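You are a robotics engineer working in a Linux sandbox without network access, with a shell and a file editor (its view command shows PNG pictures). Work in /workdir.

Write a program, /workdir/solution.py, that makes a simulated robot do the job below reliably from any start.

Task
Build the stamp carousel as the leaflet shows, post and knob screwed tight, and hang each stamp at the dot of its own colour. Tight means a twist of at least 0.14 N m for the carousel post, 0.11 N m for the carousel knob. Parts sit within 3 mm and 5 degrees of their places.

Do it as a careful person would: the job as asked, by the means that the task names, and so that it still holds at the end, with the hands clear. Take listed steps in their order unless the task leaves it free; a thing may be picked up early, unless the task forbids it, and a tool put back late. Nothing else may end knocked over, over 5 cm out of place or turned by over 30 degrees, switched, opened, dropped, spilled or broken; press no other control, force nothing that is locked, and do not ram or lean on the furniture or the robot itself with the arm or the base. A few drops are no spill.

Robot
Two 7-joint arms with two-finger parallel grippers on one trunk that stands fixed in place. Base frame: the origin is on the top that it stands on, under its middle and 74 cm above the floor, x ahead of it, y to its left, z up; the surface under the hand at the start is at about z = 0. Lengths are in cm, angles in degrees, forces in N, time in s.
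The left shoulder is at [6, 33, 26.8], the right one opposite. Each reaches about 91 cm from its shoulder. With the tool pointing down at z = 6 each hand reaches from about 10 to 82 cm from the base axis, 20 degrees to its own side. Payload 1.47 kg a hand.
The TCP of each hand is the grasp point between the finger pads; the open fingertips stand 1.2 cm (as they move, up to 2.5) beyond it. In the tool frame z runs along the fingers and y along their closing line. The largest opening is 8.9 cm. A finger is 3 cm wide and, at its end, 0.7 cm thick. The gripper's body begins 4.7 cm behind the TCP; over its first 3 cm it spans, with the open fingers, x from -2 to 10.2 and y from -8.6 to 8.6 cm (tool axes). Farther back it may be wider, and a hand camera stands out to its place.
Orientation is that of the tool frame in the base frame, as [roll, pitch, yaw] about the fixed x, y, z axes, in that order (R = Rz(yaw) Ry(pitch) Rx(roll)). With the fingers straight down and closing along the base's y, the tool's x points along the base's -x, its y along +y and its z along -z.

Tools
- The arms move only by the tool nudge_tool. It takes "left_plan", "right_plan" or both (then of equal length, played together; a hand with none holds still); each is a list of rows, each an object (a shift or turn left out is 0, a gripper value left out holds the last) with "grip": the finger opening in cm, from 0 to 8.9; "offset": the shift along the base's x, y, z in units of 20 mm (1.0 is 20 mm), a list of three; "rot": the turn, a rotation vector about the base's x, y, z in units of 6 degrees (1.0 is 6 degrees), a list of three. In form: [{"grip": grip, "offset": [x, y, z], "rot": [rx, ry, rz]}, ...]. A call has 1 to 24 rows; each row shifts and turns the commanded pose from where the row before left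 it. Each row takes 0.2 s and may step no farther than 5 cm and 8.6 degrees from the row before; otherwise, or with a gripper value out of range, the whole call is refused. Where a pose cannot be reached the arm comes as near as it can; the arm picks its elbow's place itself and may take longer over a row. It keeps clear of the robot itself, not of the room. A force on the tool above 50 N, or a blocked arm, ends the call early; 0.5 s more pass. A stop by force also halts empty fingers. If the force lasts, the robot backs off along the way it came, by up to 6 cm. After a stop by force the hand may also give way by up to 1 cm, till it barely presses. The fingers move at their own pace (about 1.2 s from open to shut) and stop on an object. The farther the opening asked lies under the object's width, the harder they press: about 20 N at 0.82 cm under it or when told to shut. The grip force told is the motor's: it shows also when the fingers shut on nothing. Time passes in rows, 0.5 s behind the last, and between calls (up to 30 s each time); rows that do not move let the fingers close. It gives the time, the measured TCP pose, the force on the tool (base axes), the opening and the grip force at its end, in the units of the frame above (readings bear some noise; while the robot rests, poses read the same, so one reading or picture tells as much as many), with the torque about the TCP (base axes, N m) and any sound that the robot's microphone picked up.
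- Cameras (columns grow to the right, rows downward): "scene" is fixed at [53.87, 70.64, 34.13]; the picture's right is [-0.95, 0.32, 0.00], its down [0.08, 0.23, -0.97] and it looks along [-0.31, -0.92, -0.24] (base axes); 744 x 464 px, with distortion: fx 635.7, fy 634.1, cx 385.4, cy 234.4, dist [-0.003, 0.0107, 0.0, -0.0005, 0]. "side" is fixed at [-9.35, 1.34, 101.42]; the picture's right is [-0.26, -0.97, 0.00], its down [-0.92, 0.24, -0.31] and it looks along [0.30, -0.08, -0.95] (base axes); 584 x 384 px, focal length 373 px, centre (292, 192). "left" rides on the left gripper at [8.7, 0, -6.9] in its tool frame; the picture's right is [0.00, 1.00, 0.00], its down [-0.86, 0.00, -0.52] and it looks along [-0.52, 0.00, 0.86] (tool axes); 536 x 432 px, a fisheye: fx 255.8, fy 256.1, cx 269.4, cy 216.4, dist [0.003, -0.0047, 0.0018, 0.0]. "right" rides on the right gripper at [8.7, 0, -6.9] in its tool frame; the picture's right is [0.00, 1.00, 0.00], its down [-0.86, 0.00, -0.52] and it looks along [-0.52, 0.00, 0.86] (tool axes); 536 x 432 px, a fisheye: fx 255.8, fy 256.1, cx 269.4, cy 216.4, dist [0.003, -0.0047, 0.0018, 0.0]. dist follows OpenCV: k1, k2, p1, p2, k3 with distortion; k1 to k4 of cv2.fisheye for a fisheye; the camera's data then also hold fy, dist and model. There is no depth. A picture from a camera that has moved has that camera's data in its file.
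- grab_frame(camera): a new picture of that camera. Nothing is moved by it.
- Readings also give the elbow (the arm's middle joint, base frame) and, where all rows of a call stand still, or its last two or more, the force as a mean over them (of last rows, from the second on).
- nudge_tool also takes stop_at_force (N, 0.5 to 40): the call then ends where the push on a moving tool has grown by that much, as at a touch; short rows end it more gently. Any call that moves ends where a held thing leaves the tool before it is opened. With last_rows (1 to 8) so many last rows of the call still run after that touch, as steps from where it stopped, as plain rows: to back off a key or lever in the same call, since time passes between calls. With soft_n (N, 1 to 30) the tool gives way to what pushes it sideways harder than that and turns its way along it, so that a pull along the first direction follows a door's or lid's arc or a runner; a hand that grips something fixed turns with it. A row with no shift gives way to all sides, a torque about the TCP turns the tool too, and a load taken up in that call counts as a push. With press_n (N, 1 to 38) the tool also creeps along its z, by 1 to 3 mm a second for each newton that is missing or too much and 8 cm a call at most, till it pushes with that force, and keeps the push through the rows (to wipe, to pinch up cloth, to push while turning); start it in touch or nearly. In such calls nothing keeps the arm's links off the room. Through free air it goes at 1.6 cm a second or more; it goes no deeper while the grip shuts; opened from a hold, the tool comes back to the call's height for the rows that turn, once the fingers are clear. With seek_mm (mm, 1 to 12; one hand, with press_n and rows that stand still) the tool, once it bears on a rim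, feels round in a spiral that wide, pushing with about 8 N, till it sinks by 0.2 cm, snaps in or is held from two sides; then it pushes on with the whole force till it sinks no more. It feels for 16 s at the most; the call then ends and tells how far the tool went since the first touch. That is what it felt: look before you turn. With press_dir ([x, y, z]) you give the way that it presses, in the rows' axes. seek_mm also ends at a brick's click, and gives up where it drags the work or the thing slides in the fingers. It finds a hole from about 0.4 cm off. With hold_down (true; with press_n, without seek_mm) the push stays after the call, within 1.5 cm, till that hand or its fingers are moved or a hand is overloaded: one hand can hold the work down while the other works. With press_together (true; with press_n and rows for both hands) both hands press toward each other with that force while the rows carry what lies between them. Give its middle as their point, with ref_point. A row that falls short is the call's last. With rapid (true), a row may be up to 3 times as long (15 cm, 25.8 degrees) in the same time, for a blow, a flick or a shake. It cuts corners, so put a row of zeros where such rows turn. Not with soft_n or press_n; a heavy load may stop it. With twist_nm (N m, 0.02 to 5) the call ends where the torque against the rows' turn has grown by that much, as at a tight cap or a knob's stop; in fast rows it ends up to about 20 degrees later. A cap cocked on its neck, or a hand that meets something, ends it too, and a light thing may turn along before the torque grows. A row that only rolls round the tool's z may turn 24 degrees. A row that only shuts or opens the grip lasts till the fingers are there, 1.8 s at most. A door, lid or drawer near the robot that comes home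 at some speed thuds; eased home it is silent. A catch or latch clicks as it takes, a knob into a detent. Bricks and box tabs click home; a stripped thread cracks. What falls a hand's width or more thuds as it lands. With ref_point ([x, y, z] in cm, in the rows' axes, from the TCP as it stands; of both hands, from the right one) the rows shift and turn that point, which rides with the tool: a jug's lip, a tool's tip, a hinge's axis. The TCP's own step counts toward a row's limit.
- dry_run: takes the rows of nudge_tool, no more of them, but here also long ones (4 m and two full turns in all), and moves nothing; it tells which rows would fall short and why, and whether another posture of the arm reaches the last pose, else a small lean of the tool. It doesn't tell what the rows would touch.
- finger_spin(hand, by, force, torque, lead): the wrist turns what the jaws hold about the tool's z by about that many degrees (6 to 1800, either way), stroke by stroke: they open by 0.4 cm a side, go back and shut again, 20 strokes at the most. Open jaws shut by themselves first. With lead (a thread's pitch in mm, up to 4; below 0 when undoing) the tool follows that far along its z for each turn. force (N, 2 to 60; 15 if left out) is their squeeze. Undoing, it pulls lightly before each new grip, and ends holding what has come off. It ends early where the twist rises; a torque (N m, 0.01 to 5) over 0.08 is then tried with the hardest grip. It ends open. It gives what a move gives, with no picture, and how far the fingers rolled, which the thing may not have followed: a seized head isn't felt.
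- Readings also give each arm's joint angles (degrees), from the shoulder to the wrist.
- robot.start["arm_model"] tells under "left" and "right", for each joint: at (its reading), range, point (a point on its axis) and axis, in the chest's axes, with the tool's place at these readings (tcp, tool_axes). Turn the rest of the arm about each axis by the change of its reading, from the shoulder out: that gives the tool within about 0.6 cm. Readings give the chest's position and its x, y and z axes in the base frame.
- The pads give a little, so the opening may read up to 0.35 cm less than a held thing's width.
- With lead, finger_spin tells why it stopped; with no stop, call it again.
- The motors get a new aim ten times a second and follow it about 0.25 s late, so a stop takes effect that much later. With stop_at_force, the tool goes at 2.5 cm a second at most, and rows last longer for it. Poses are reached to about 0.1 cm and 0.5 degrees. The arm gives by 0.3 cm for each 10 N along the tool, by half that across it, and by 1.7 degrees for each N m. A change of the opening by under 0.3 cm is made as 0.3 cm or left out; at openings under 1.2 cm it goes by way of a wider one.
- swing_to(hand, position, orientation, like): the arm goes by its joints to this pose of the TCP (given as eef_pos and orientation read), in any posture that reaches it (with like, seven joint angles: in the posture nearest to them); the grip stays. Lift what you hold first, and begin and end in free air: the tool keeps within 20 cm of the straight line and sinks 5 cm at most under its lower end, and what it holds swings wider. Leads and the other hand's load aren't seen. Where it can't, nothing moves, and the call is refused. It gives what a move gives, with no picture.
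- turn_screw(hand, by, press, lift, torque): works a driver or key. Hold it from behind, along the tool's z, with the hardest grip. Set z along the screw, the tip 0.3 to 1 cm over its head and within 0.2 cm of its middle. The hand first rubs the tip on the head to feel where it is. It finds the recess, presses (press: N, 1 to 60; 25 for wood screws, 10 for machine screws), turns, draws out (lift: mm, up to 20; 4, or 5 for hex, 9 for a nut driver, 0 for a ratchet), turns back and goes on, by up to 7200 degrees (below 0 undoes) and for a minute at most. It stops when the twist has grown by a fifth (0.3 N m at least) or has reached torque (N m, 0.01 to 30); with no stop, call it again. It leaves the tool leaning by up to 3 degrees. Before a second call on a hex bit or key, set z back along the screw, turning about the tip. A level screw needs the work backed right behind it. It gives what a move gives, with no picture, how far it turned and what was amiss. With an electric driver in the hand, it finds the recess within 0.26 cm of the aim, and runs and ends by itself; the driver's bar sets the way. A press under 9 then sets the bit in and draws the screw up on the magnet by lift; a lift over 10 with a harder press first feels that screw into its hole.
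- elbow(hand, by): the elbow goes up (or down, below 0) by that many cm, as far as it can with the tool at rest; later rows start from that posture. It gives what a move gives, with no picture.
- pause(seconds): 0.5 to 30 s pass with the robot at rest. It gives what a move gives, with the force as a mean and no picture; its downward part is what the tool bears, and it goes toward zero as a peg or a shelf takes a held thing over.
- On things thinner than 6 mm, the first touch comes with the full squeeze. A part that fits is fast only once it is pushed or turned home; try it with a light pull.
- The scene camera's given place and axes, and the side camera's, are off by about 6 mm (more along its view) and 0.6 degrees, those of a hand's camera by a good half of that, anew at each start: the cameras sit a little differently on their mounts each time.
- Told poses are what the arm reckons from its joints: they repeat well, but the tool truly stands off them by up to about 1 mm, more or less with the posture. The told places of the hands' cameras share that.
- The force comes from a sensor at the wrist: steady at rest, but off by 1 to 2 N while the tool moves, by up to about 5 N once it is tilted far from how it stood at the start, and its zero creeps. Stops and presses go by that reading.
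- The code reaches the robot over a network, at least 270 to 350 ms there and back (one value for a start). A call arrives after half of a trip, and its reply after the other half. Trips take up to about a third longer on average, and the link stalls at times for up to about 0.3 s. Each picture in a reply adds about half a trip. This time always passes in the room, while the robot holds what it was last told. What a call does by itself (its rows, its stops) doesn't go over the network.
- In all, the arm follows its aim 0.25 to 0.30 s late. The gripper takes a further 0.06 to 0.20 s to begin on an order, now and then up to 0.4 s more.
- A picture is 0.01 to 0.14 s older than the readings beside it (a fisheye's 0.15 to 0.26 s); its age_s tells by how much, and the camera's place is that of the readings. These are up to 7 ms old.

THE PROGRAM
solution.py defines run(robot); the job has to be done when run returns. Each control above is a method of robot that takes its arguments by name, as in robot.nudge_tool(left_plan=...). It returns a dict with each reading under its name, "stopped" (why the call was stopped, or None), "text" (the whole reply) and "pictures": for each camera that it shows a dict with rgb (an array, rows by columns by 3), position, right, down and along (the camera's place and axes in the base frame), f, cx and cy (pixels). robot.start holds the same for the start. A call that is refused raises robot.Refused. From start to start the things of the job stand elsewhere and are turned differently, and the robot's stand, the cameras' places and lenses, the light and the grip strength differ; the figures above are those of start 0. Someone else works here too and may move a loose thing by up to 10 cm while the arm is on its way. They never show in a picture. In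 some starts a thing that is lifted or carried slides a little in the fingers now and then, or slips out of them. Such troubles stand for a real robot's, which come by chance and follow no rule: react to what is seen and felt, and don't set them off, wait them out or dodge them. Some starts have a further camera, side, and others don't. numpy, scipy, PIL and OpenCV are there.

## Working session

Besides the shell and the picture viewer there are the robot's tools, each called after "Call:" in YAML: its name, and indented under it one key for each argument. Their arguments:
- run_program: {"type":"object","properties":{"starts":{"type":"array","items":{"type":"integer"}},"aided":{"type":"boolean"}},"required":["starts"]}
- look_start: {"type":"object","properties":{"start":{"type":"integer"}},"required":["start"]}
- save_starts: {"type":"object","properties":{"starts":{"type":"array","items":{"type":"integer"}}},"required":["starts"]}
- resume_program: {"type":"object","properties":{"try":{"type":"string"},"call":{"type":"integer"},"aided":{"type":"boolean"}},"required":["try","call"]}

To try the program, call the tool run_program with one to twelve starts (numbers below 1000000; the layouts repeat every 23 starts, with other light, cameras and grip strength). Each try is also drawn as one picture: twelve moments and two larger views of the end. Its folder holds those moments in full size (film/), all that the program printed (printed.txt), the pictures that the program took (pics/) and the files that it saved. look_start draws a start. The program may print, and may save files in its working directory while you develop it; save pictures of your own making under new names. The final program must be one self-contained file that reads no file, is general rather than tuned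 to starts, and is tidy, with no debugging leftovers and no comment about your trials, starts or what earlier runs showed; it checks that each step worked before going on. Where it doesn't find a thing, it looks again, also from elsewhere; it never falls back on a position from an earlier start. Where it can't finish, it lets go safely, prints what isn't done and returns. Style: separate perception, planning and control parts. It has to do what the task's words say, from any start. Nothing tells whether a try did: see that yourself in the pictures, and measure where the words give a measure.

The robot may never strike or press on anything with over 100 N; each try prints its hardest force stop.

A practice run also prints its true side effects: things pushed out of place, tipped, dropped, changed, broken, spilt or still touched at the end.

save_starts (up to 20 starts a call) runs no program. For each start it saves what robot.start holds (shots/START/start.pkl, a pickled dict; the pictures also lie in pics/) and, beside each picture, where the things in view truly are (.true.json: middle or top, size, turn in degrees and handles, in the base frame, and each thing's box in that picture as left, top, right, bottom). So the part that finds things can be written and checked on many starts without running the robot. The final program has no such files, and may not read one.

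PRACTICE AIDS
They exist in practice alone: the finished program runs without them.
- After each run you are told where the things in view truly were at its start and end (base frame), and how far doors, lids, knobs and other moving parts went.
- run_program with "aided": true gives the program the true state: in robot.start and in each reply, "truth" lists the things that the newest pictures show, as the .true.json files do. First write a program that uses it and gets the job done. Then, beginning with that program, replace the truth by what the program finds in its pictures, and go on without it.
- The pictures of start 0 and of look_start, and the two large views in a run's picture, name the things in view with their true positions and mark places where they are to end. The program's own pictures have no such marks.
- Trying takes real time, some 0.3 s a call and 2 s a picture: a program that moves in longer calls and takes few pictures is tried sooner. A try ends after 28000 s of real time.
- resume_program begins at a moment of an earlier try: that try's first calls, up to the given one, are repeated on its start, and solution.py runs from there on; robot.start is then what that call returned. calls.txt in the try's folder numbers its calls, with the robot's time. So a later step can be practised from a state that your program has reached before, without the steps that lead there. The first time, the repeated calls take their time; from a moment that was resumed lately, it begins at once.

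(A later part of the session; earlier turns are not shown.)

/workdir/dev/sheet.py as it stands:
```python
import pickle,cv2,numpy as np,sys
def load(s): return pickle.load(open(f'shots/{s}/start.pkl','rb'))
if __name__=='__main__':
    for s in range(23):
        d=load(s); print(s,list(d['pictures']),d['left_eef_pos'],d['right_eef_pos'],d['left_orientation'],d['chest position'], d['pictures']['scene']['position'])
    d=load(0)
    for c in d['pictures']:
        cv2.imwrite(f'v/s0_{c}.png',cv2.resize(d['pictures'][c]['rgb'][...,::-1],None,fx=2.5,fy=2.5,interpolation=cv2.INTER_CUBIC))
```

View /workdir/v/s0_left.png

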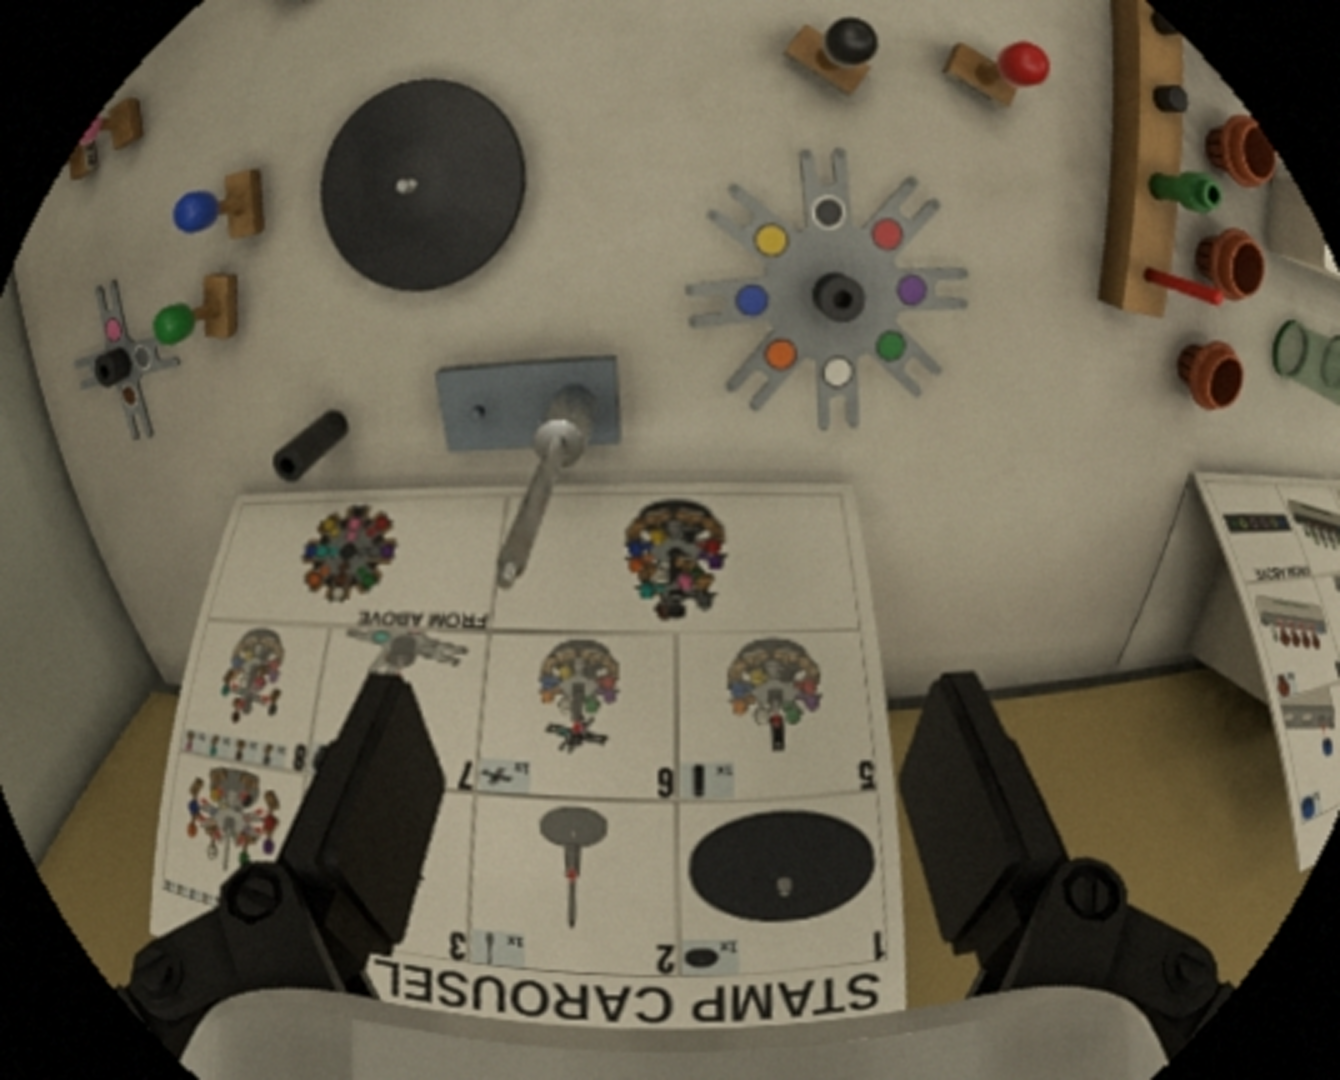

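View /workdir/v/s0_scene.png

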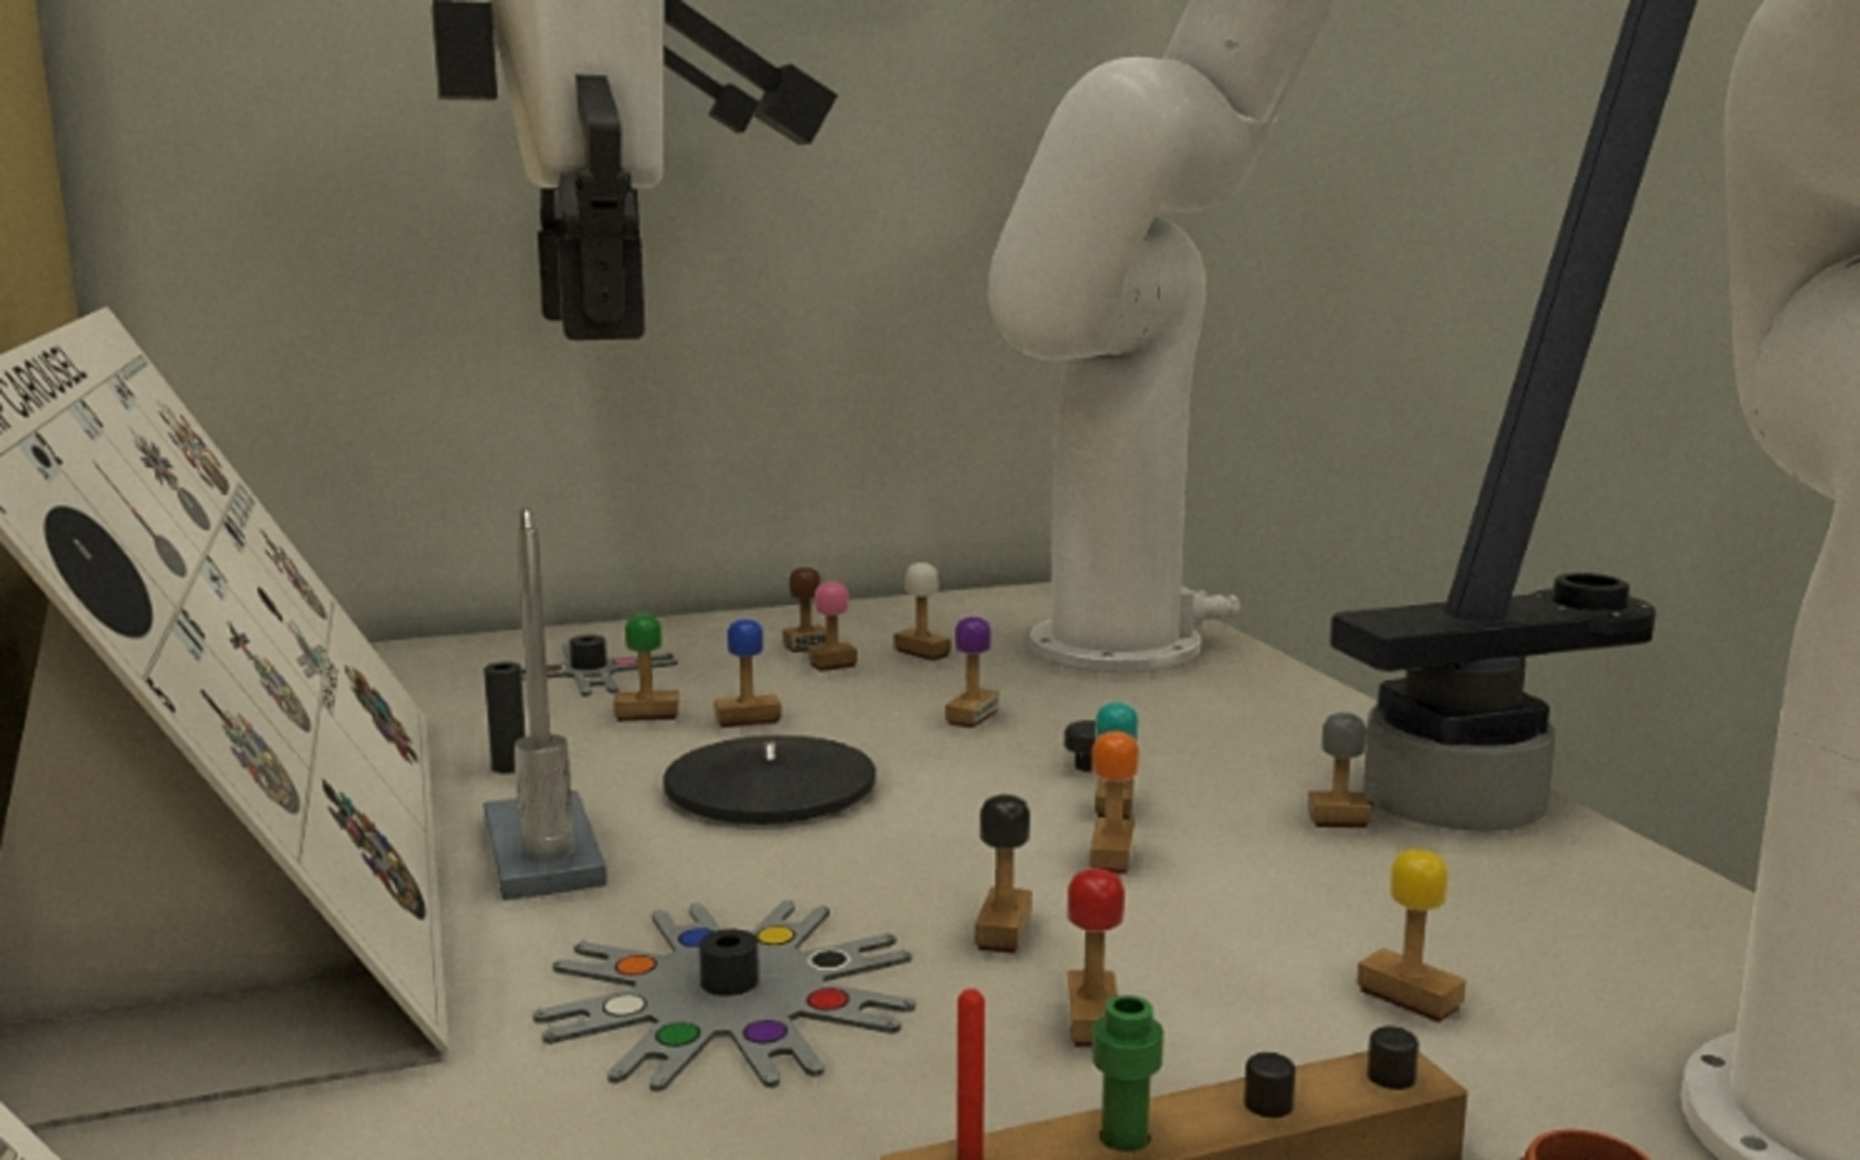

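View /workdir/v/s0_side.png

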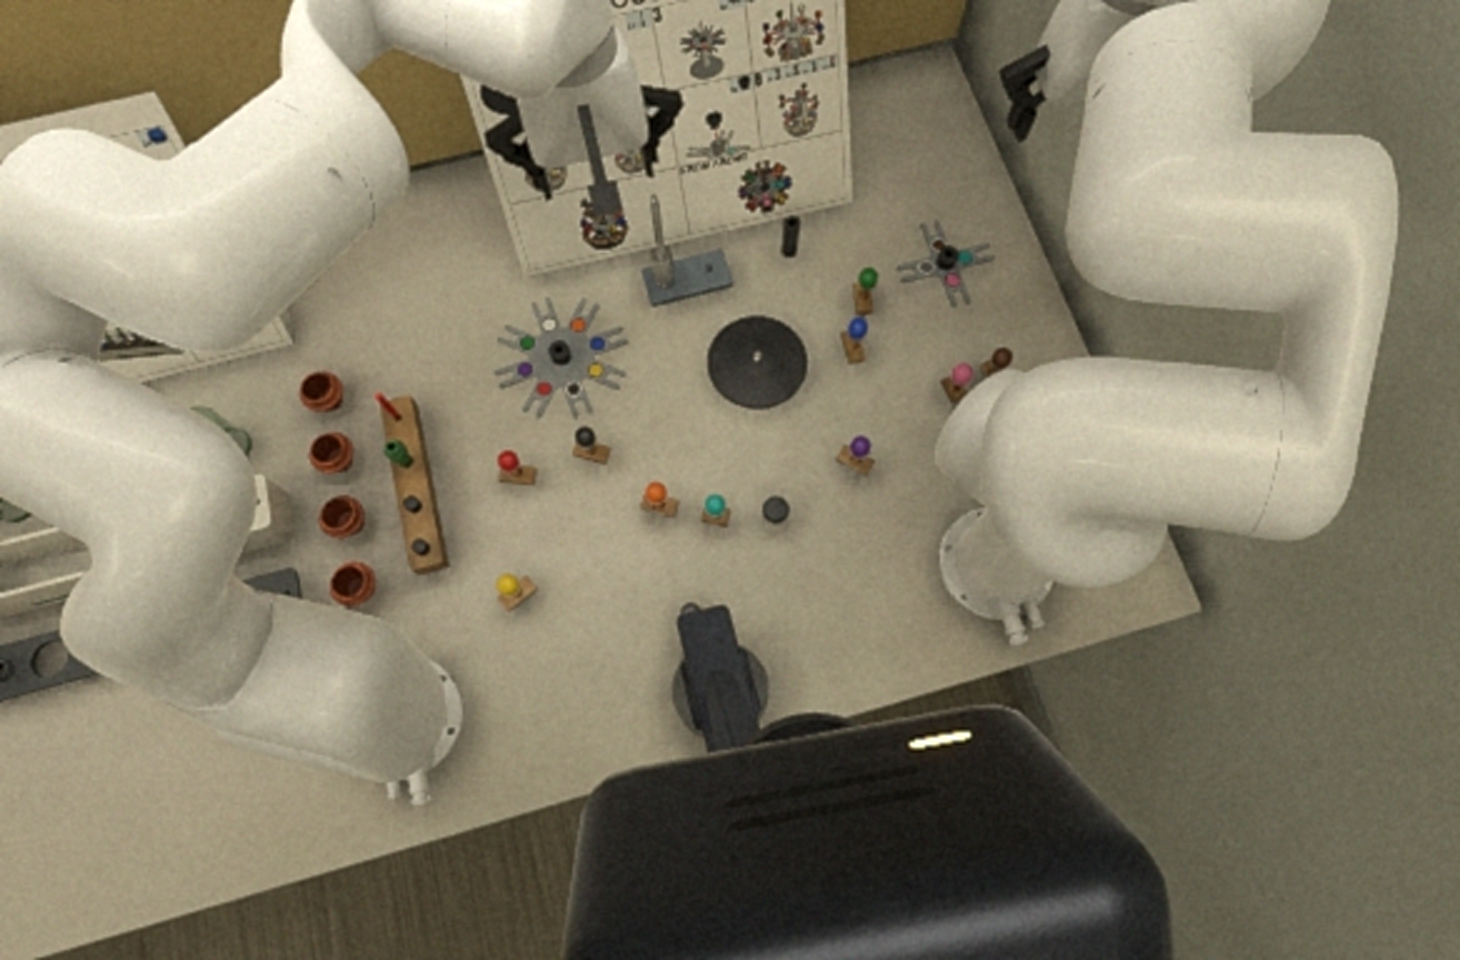

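```bash
cd /workdir; cat > dev/sheet2.py <<'E'
import pickle,cv2,numpy as np,sys
sys.path.insert(0,'dev')
from sheet import load
for k,rng in enumerate([range(1,7),range(7,13),range(13,19),range(19,23)]):
    ims=[]
    for s in rng:
        d=load(s); im=cv2.resize(d['pictures']['side']['rgb'][...,::-1],(876,576),interpolation=cv2.INTER_CUBIC).copy()
        cv2.putText(im,str(s),(10,40),0,1.2,(0,0,255),2); ims.append(im)
    while len(ims)<6: ims.append(ims[0]*0)
    cv2.imwrite(f'v/side_{k}.png',np.vstack([np.hstack(ims[i:i+2]) for i in (0,2,4)]))
E
python3 dev/sheet2.py; sed -n 120,400p dev/truths.txt | grep -v "knob stamp"; grep "knob stamp" dev/truths.txt | awk '{print $7,$8,$9,$11,$12,$13}' | sort | uniq -c
```

```text
== 7 16
    carousel foot [31.1, -24.7, 1.4] [12.0, 12.0, 2.8] -91.0 0 [0.0, 2.8] 
    spacer tube [21.1, -16.9, 3.1] [2.1, 2.1, 6.2] 14.0 0 [0.0, 6.2] 
    large fork disc [41.5, -4.0, 1.1] [16.2, 16.2, 2.2] -93.0 0 [0.0, 2.2] 
    small fork disc [40.1, -43.5, 1.1] [12.2, 12.2, 2.2] 1.0 0 [0.0, 2.2] 
== 8 16
    carousel foot [33.4, -11.1, 1.4] [12.0, 12.0, 2.8] -86.0 0 [0.0, 2.8] 
    spacer tube [42.4, -8.1, 3.1] [2.1, 2.1, 6.2] -37.0 0 [0.0, 6.2] 
    large fork disc [40.9, 6.3, 1.1] [16.2, 16.2, 2.2] -87.0 0 [0.0, 2.2] 
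    small fork disc [42.4, -28.6, 1.1] [12.2, 12.2, 2.2] -127.0 0 [0.0, 2.2] 
== 9 16
    carousel foot [32.3, -9.4, 1.4] [12.0, 12.0, 2.8] -97.0 0 [0.0, 2.8] 
    spacer tube [20.7, -5.7, 3.1] [2.1, 2.1, 6.2] 77.0 0 [0.0, 6.2] 
    large fork disc [39.5, 7.4, 1.1] [16.2, 16.2, 2.2] -88.0 0 [0.0, 2.2] 
    small fork disc [42.2, -31.9, 1.1] [12.2, 12.2, 2.2] -113.0 0 [0.0, 2.2] 
== 10 16
    carousel foot [27.6, -4.4, 1.4] [12.0, 12.0, 2.8] 176.0 0 [0.0, 2.8] 
    spacer tube [39.4, -8.9, 3.1] [2.1, 2.1, 6.2] -141.0 0 [0.0, 6.2] 
    large fork disc [38.2, 16.4, 1.1] [16.2, 16.2, 2.2] -82.0 0 [0.0, 2.2] 
    small fork disc [43.6, -23.5, 1.1] [12.2, 12.2, 2.2] 95.0 0 [0.0, 2.2] 
== 11 16
    carousel foot [28.8, -32.9, 1.4] [12.0, 12.0, 2.8] -95.0 0 [0.0, 2.8] 
    spacer tube [24.6, -42.8, 3.1] [2.1, 2.1, 6.2] 116.0 0 [0.0, 6.2] 
    large fork disc [41.8, -13.8, 1.1] [16.2, 16.2, 2.2] -91.0 0 [0.0, 2.2] 
    small fork disc [43.9, -57.6, 1.1] [12.2, 12.2, 2.2] 72.0 0 [0.0, 2.2] 
== 12 16
    carousel foot [32.0, -16.2, 1.4] [12.0, 12.0, 2.8] -97.0 0 [0.0, 2.8] 
    spacer tube [14.4, -26.0, 3.1] [2.1, 2.1, 6.2] -174.0 0 [0.0, 6.2] 
    large fork disc [42.8, 0.8, 1.1] [16.2, 16.2, 2.2] -100.0 0 [0.0, 2.2] 
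    small fork disc [38.5, -45.8, 1.1] [12.2, 12.2, 2.2] 35.0 0 [0.0, 2.2] 
== 13 16
    carousel foot [33.2, -13.5, 1.4] [12.0, 12.0, 2.8] 177.0 0 [0.0, 2.8] 
    spacer tube [35.5, -43.8, 3.1] [2.1, 2.1, 6.2] -60.0 0 [0.0, 6.2] 
    large fork disc [40.5, 3.9, 1.1] [16.2, 16.2, 2.2] -92.0 0 [0.0, 2.2] 
    small fork disc [41.7, -33.2, 1.1] [12.2, 12.2, 2.2] -86.0 0 [0.0, 2.2] 
== 14 16
    carousel foot [37.8, -28.8, 1.4] [12.0, 12.0, 2.8] -69.0 0 [0.0, 2.8] 
    spacer tube [26.6, -25.4, 3.1] [2.1, 2.1, 6.2] -16.0 0 [0.0, 6.2] 
    large fork disc [44.3, -10.4, 1.1] [16.2, 16.2, 2.2] -84.0 0 [0.0, 2.2] 
    small fork disc [45.4, -55.5, 1.1] [12.2, 12.2, 2.2] 3.0 0 [0.0, 2.2] 
== 15 16
    carousel foot [29.5, -51.0, 1.4] [12.0, 12.0, 2.8] -93.0 0 [0.0, 2.8] 
    spacer tube [39.7, -47.1, 3.1] [2.1, 2.1, 6.2] 118.0 0 [0.0, 6.2] 
    large fork disc [40.4, -26.7, 1.1] [16.2, 16.2, 2.2] -92.0 0 [0.0, 2.2] 
    small fork disc [39.7, -65.7, 1.1] [12.2, 12.2, 2.2] 173.0 0 [0.0, 2.2] 
== 16 16
    carousel foot [35.9, -25.4, 1.4] [12.0, 12.0, 2.8] -96.0 0 [0.0, 2.8] 
    spacer tube [41.3, -50.4, 3.1] [2.1, 2.1, 6.2] -90.0 0 [0.0, 6.2] 
    large fork disc [43.2, -8.0, 1.1] [16.2, 16.2, 2.2] -96.0 0 [0.0, 2.2] 
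    small fork disc [35.1, -59.4, 1.1] [12.2, 12.2, 2.2] -6.0 0 [0.0, 2.2] 
== 17 16
    carousel foot [36.4, -16.1, 1.4] [12.0, 12.0, 2.8] -97.0 0 [0.0, 2.8] 
    spacer tube [51.0, -19.1, 4.3] [2.1, 2.1, 6.2] 170.0 0 [1.2, 7.4] 
    large fork disc [43.5, 2.6, 1.1] [16.2, 16.2, 2.2] -87.0 0 [0.0, 2.2] 
    small fork disc [47.2, -44.0, 1.1] [12.2, 12.2, 2.2] -10.0 0 [0.0, 2.2] 
== 18 16
    carousel foot [30.3, -2.1, 1.4] [12.0, 12.0, 2.8] -86.0 0 [0.0, 2.8] 
    spacer tube [16.3, 8.9, 3.1] [2.1, 2.1, 6.2] 79.0 0 [0.0, 6.2] 
    large fork disc [37.7, 15.8, 1.1] [16.2, 16.2, 2.2] -86.0 0 [0.0, 2.2] 
    small fork disc [49.0, -27.8, 1.1] [12.2, 12.2, 2.2] 57.0 0 [0.0, 2.2] 
== 19 16
    carousel foot [31.5, -24.8, 1.4] [12.0, 12.0, 2.8] -83.0 0 [0.0, 2.8] 
    spacer tube [49.9, -29.1, 3.1] [2.1, 2.1, 6.2] -150.0 0 [0.0, 6.2] 
    large fork disc [38.6, -3.9, 1.1] [16.2, 16.2, 2.2] -85.0 0 [0.0, 2.2] 
    small fork disc [41.3, -47.0, 1.1] [12.2, 12.2, 2.2] -5.0 0 [0.0, 2.2] 
== 20 16
    carousel foot [33.7, -29.3, 1.4] [12.0, 12.0, 2.8] -82.0 0 [0.0, 2.8] 
    spacer tube [44.8, -27.9, 3.1] [2.1, 2.1, 6.2] 72.0 0 [0.0, 6.2] 
    large fork disc [41.1, -10.6, 1.1] [16.2, 16.2, 2.2] -81.0 0 [0.0, 2.2] 
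    small fork disc [46.6, -51.6, 1.1] [12.2, 12.2, 2.2] -121.0 0 [0.0, 2.2] 
== 21 16
    carousel foot [37.1, -41.3, 1.4] [12.0, 12.0, 2.8] -81.0 0 [0.0, 2.8] 
    spacer tube [24.9, -37.1, 3.1] [2.1, 2.1, 6.2] -174.0 0 [0.0, 6.2] 
    large fork disc [42.4, -22.8, 1.1] [16.2, 16.2, 2.2] -73.0 0 [0.0, 2.2] 
    small fork disc [47.9, -61.5, 1.1] [12.2, 12.2, 2.2] -88.0 0 [0.0, 2.2] 
== 22 16
    carousel foot [31.1, -7.9, 1.4] [12.0, 12.0, 2.8] -87.0 0 [0.0, 2.8] 
    spacer tube [23.0, -35.5, 3.1] [2.1, 2.1, 6.2] -128.0 0 [0.0, 6.2] 
    large fork disc [38.2, 11.7, 1.1] [16.2, 16.2, 2.2] -86.0 0 [0.0, 2.2] 
    small fork disc [41.1, -37.8, 1.1] [12.2, 12.2, 2.2] 86.0 0 [0.0, 2.2] 
     92 [3.0, 2.3, 6.1] 0 [0.0, 6.1]
    184 [4.0, 2.3, 6.7] 0 [0.0, 6.7]
```

View /workdir/v/side_0.png

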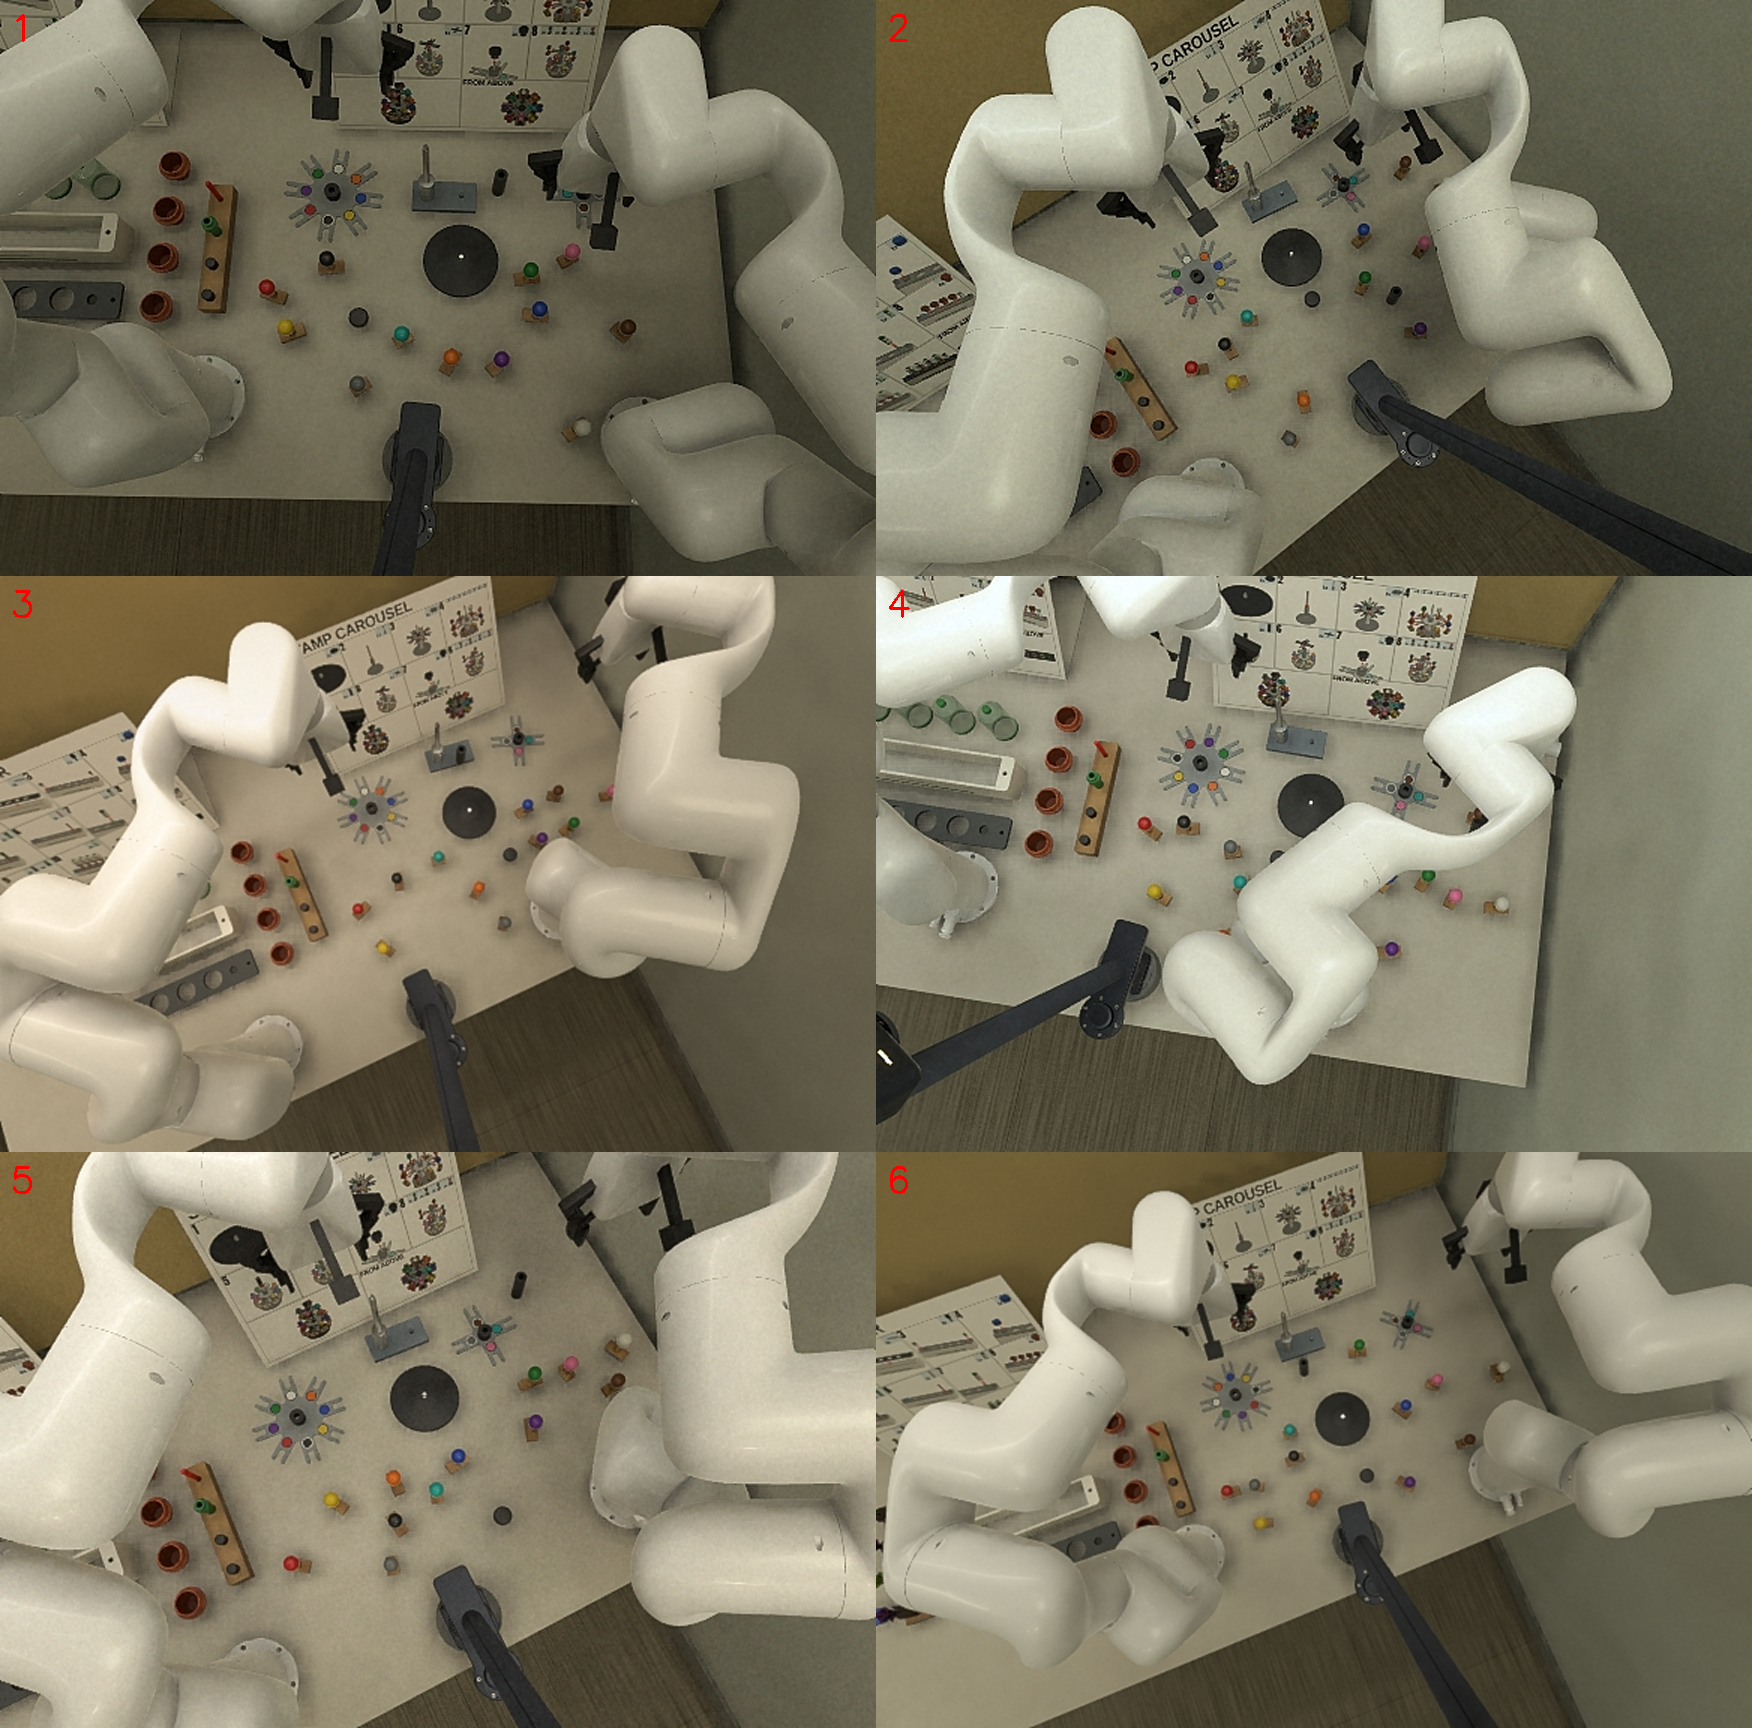

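View /workdir/v/side_1.png

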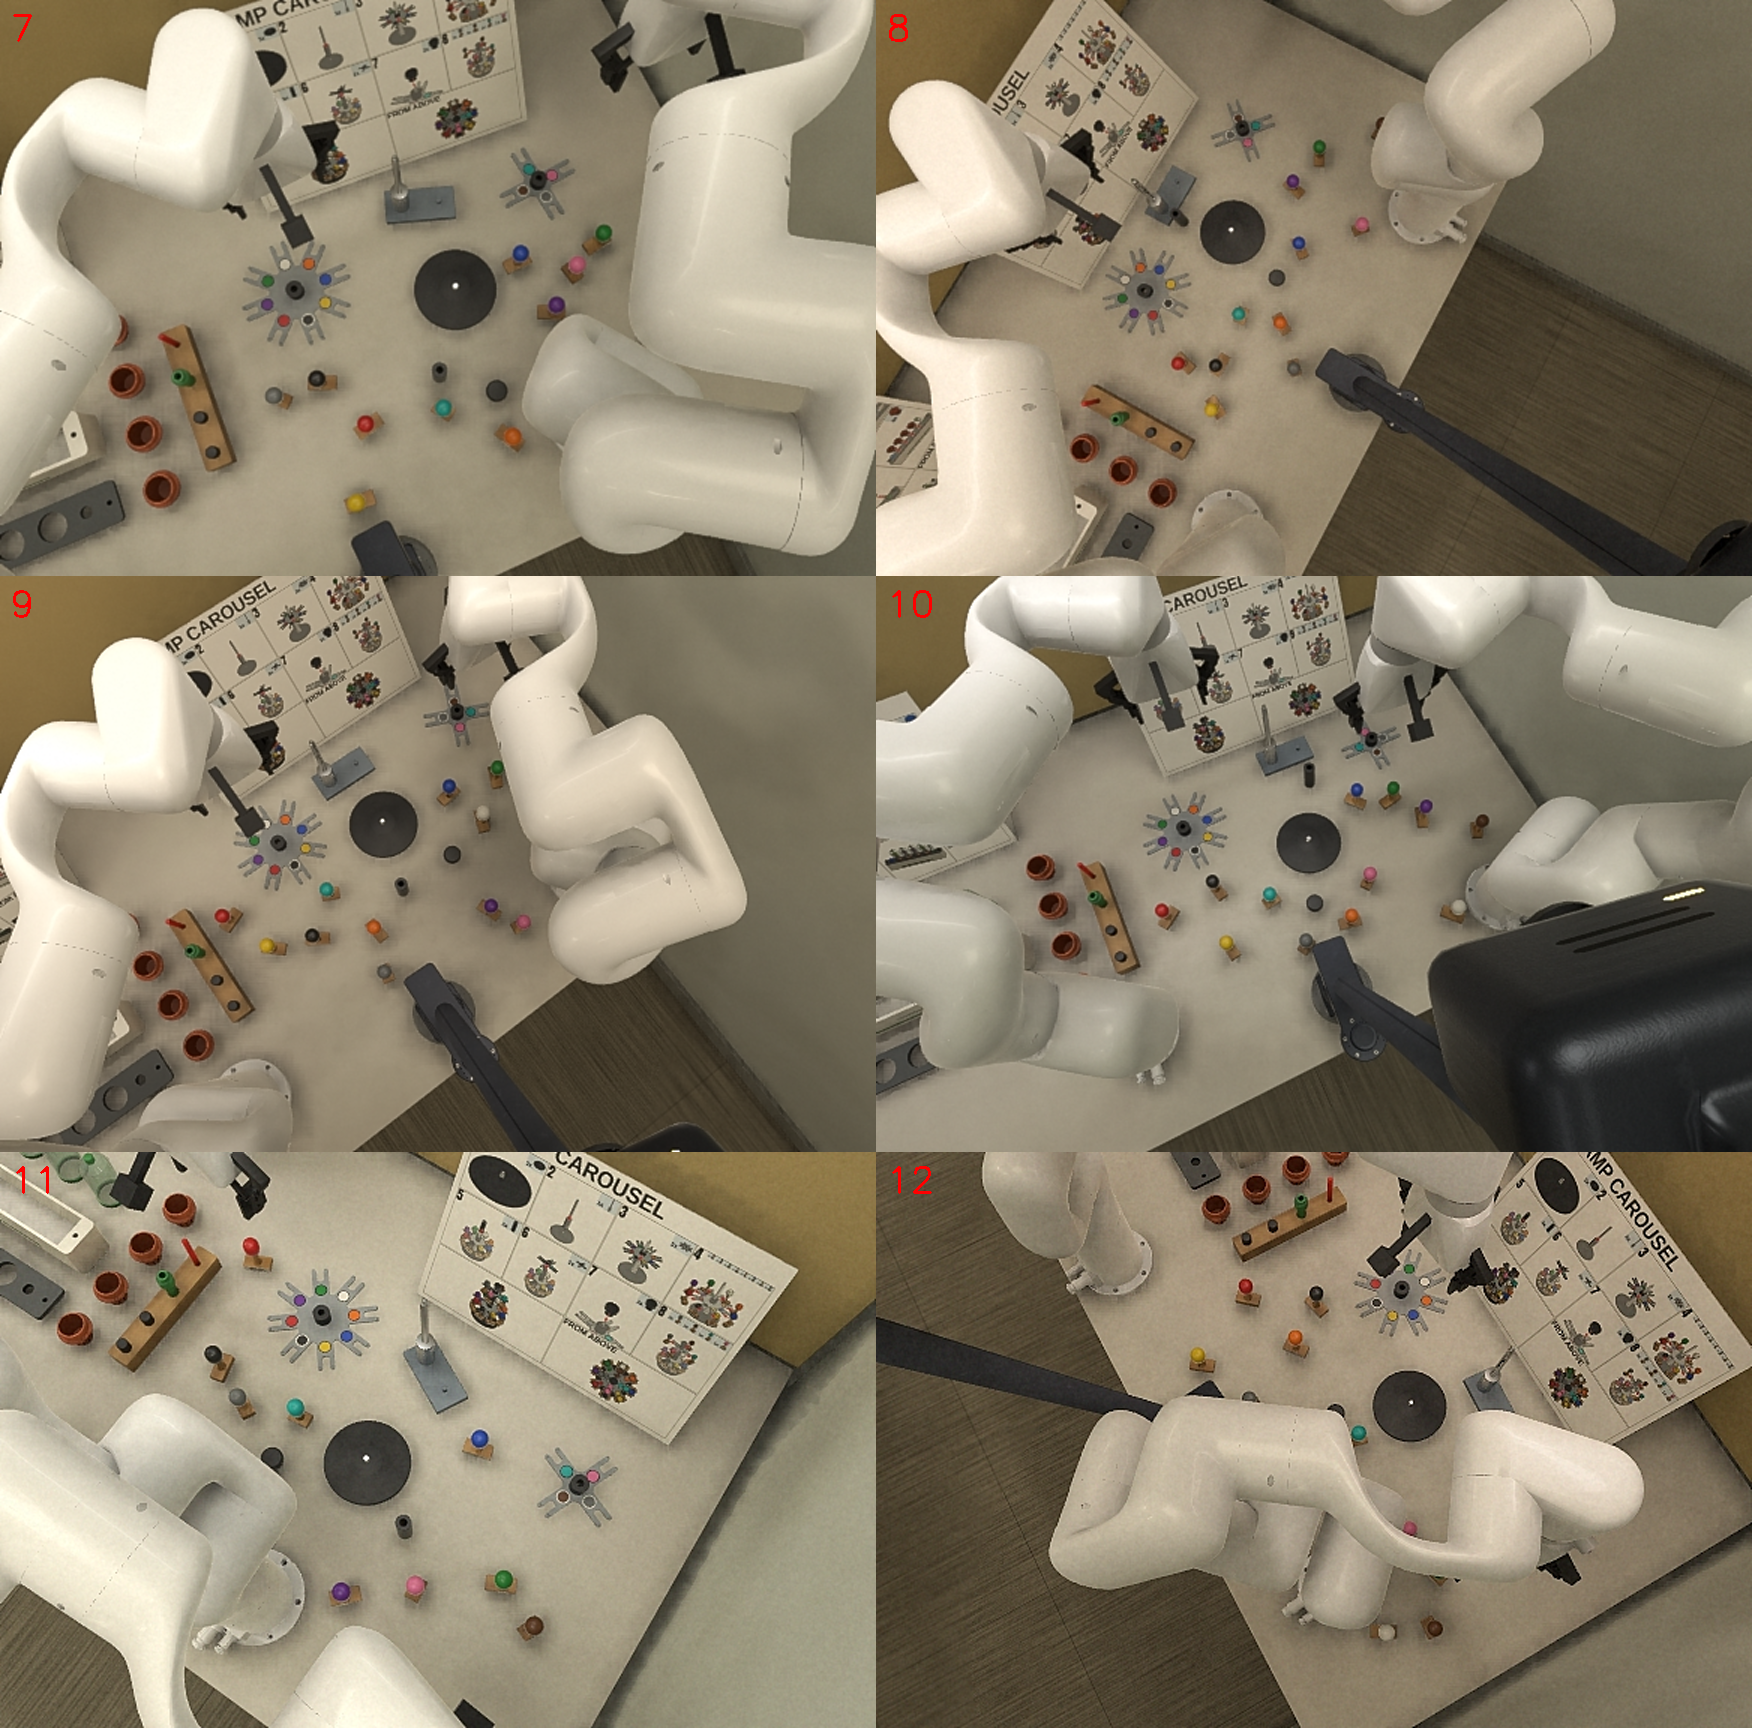

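```bash
cd /workdir; cat > dev/map.py <<'E'
import json,glob,cv2,numpy as np
def truth(s):
    T={}
    for f in glob.glob(f'shots/{s}/pics/*.true.json'):
        for t in json.load(open(f))['things']: T[t['name']]=t
    return T
if __name__=='__main__':
    rows=[]
    for s in range(23):
        T=truth(s)
        for n,t in T.items():
            if 'stamp' not in n: continue
            c=np.array(t['centre'][:2])
            dm=np.linalg.norm(c); dl=np.linalg.norm(c-[6,33]); dr=np.linalg.norm(c-[6,-33])
            near=min((np.linalg.norm(c-np.array(u['centre'][:2])),m) for m,u in T.items() if m!=n)
            if dm<14 or min(dl,dr)<15 or near[0]<5.6: print(s,n,c,t['yaw'],'mast %.1f left %.1f right %.1f'%(dm,dl,dr),'%.1f %s'%near)
E
python3 dev/map.py
```

```text
0 white knob stamp [ 20.  -36.1] -61.0 mast 41.3 left 70.5 right 14.3 7.1 pink knob stamp
0 pink knob stamp [ 27.  -35.1] 7.0 mast 44.3 left 71.3 right 21.1 5.0 brown knob stamp
0 brown knob stamp [ 27.7 -40.1] -174.0 mast 48.7 left 76.3 right 22.8 5.0 pink knob stamp
0 grey knob stamp [8.2 1.1] -20.0 mast 8.3 left 32.0 right 34.2 12.1 teal knob stamp
1 white knob stamp [  6.5 -22.9] 131.0 mast 23.8 left 55.9 right 10.1 14.8 purple knob stamp
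1 grey knob stamp [9.7 9.6] -51.0 mast 13.6 left 23.7 right 42.8 9.6 teal knob stamp
2 orange knob stamp [ 8.9 10.4] -27.0 mast 13.7 left 22.8 right 43.5 6.8 grey knob stamp
2 pink knob stamp [ 18.7 -25.4] -69.0 mast 31.5 left 59.8 right 14.8 11.7 blue knob stamp
3 white knob stamp [  4.8 -45.2] -10.0 mast 45.5 left 78.2 right 12.3 16.6 green knob stamp
3 grey knob stamp [  8.6 -20.7] 148.0 mast 22.4 left 53.8 right 12.6 8.9 orange knob stamp
4 yellow knob stamp [13.8 -0.6] 74.0 mast 13.8 left 34.5 right 33.3 11.9 red knob stamp
4 purple knob stamp [ 15.2 -41.3] -72.0 mast 44.0 left 74.9 right 12.4 10.4 spacer tube
6 orange knob stamp [10.9  6.1] -47.0 mast 12.5 left 27.3 right 39.4 9.1 black knob stamp
6 red knob stamp [16.5 22.8] 92.0 mast 28.1 left 14.6 right 56.8 5.7 grey knob stamp
6 brown knob stamp [ 13.7 -27.8] -85.0 mast 31.0 left 61.3 right 9.3 14.2 pink knob stamp
7 yellow knob stamp [10.9  0.5] -98.0 mast 10.9 left 32.9 right 33.9 10.0 red knob stamp
7 orange knob stamp [  8.9 -21.4] -154.0 mast 23.2 left 54.5 right 12.0 9.9 teal knob stamp
7 white knob stamp [ 11.1 -45.5] -83.0 mast 46.8 left 78.7 right 13.5 11.3 brown knob stamp
7 teal knob stamp [ 16.5 -15. ] 31.0 mast 22.3 left 49.1 right 20.8 5.0 spacer tube
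8 white knob stamp [ 14.3 -39.9] 38.0 mast 42.4 left 73.4 right 10.8 6.2 brown knob stamp
8 pink knob stamp [ 13.8 -24. ] 51.0 mast 27.7 left 57.5 right 11.9 11.7 blue knob stamp
8 grey knob stamp [10.7  3.7] 137.0 mast 11.3 left 29.7 right 37.0 8.1 orange knob stamp
9 pink knob stamp [  4.5 -18.7] -96.0 mast 19.2 left 51.7 right 14.4 5.8 purple knob stamp
9 grey knob stamp [10.5  4.3] 169.0 mast 11.3 left 29.1 right 37.6 7.2 orange knob stamp
10 orange knob stamp [10.8 -5.9] -99.0 mast 12.3 left 39.2 right 27.5 8.4 pink knob stamp
10 white knob stamp [  5.8 -23.4] 48.0 mast 24.1 left 56.4 right 9.6 16.0 pink knob stamp
10 brown knob stamp [ 18.9 -34.4] 162.0 mast 39.3 left 68.6 right 13.0 10.3 purple knob stamp
10 grey knob stamp [9.6 2.7] 124.0 mast 10.0 left 30.5 right 35.9 8.7 orange knob stamp
11 orange knob stamp [ 13.7 -24.4] 109.0 mast 28.0 left 57.9 right 11.5 5.9 yellow knob stamp
11 purple knob stamp [ 13.1 -42.1] -41.0 mast 44.1 left 75.4 right 11.5 9.2 pink knob stamp
12 yellow knob stamp [8.1 8.8] 137.0 mast 12.0 left 24.3 right 41.9 10.7 grey knob stamp
12 white knob stamp [  7.6 -42.5] 144.0 mast 43.2 left 75.5 right 9.6 7.0 brown knob stamp
12 green knob stamp [ 19.1 -39.9] -79.0 mast 44.2 left 74.1 right 14.8 7.6 pink knob stamp
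12 pink knob stamp [ 19.2 -32.3] -123.0 mast 37.6 left 66.6 right 13.2 7.6 green knob stamp
12 grey knob stamp [10.8 -1.6] 176.0 mast 10.9 left 34.9 right 31.8 10.7 yellow knob stamp
13 white knob stamp [  9.2 -44.7] -52.0 mast 45.6 left 77.8 right 12.1 11.3 pink knob stamp
13 brown knob stamp [ 19.6 -34. ] 151.0 mast 39.2 left 68.4 right 13.6 8.9 pink knob stamp
13 grey knob stamp [10.  3.] -108.0 mast 10.4 left 30.3 right 36.2 10.8 orange knob stamp
14 yellow knob stamp [  3.3 -10.8] 61.0 mast 11.3 left 43.9 right 22.4 19.0 orange knob stamp
14 blue knob stamp [ 29.9 -42.8] -92.0 mast 52.2 left 79.5 right 25.8 5.2 green knob stamp
14 white knob stamp [ 13.9 -44.2] -165.0 mast 46.3 left 77.6 right 13.7 7.2 pink knob stamp
14 green knob stamp [ 35.  -43.7] -71.0 mast 56.0 left 82.0 right 30.9 5.2 blue knob stamp
14 pink knob stamp [ 18.8 -38.9] -96.0 mast 43.2 left 73.0 right 14.1 5.7 purple knob stamp
15 orange knob stamp [  8.1 -46.7] 57.0 mast 47.4 left 79.7 right 13.9 10.1 purple knob stamp
15 grey knob stamp [ 15.7 -25.1] -23.0 mast 29.6 left 58.9 right 12.5 7.7 black knob stamp
16 yellow knob stamp [12.  -5.9] 134.0 mast 13.4 left 39.4 right 27.8 10.1 grey knob stamp
16 brown knob stamp [ 10.5 -41.3] 70.0 mast 42.6 left 74.4 right 9.4 12.4 pink knob stamp
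17 blue knob stamp [ 40.9 -30.3] -47.0 mast 50.9 left 72.3 right 35.0 5.4 green knob stamp
17 white knob stamp [ 14.2 -42.4] -117.0 mast 44.7 left 75.8 right 12.5 13.3 brown knob stamp
17 green knob stamp [ 35.5 -30.1] 100.0 mast 46.5 left 69.7 right 29.6 5.4 blue knob stamp
18 orange knob stamp [21.   8.2] 127.0 mast 22.5 left 29.0 right 43.8 4.8 spacer tube
18 white knob stamp [ 21.5 -27.9] -7.0 mast 35.2 left 62.8 right 16.3 5.3 brown knob stamp
18 teal knob stamp [26.3 10. ] 138.0 mast 28.1 left 30.7 right 47.6 5.6 orange knob stamp
18 brown knob stamp [ 22.8 -22.8] -116.0 mast 32.2 left 58.3 right 19.7 5.3 white knob stamp
18 grey knob stamp [9.7 5.8] -113.0 mast 11.3 left 27.5 right 39.0 7.3 spacer tube
19 yellow knob stamp [ 5.2 -9.1] 33.0 mast 10.5 left 42.1 right 23.9 9.5 red knob stamp
19 orange knob stamp [ 16.  -29.2] 138.0 mast 33.3 left 63.0 right 10.7 12.8 teal knob stamp
19 red knob stamp [11.1 -1.6] -175.0 mast 11.2 left 35.0 right 31.8 7.4 grey knob stamp
20 yellow knob stamp [10.4 -5.8] 105.0 mast 11.9 left 39.0 right 27.6 5.9 red knob stamp
20 grey knob stamp [  4.4 -20.6] 69.0 mast 21.1 left 53.6 right 12.5 16.0 yellow knob stamp
21 purple knob stamp [ 14.1 -41.7] 2.0 mast 44.0 left 75.1 right 11.9 11.2 blue knob stamp
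21 grey knob stamp [ 14.1 -22.7] 101.0 mast 26.7 left 56.3 right 13.1 11.0 orange knob stamp
22 green knob stamp [ 30.6 -36.2] 60.0 mast 47.4 left 73.4 right 24.8 5.5 brown knob stamp
22 pink knob stamp [ 22.5 -30.2] -164.0 mast 37.7 left 65.3 right 16.7 5.3 spacer tube
22 brown knob stamp [ 30.6 -41.7] 0.0 mast 51.7 left 78.6 right 26.1 5.5 green knob stamp
```

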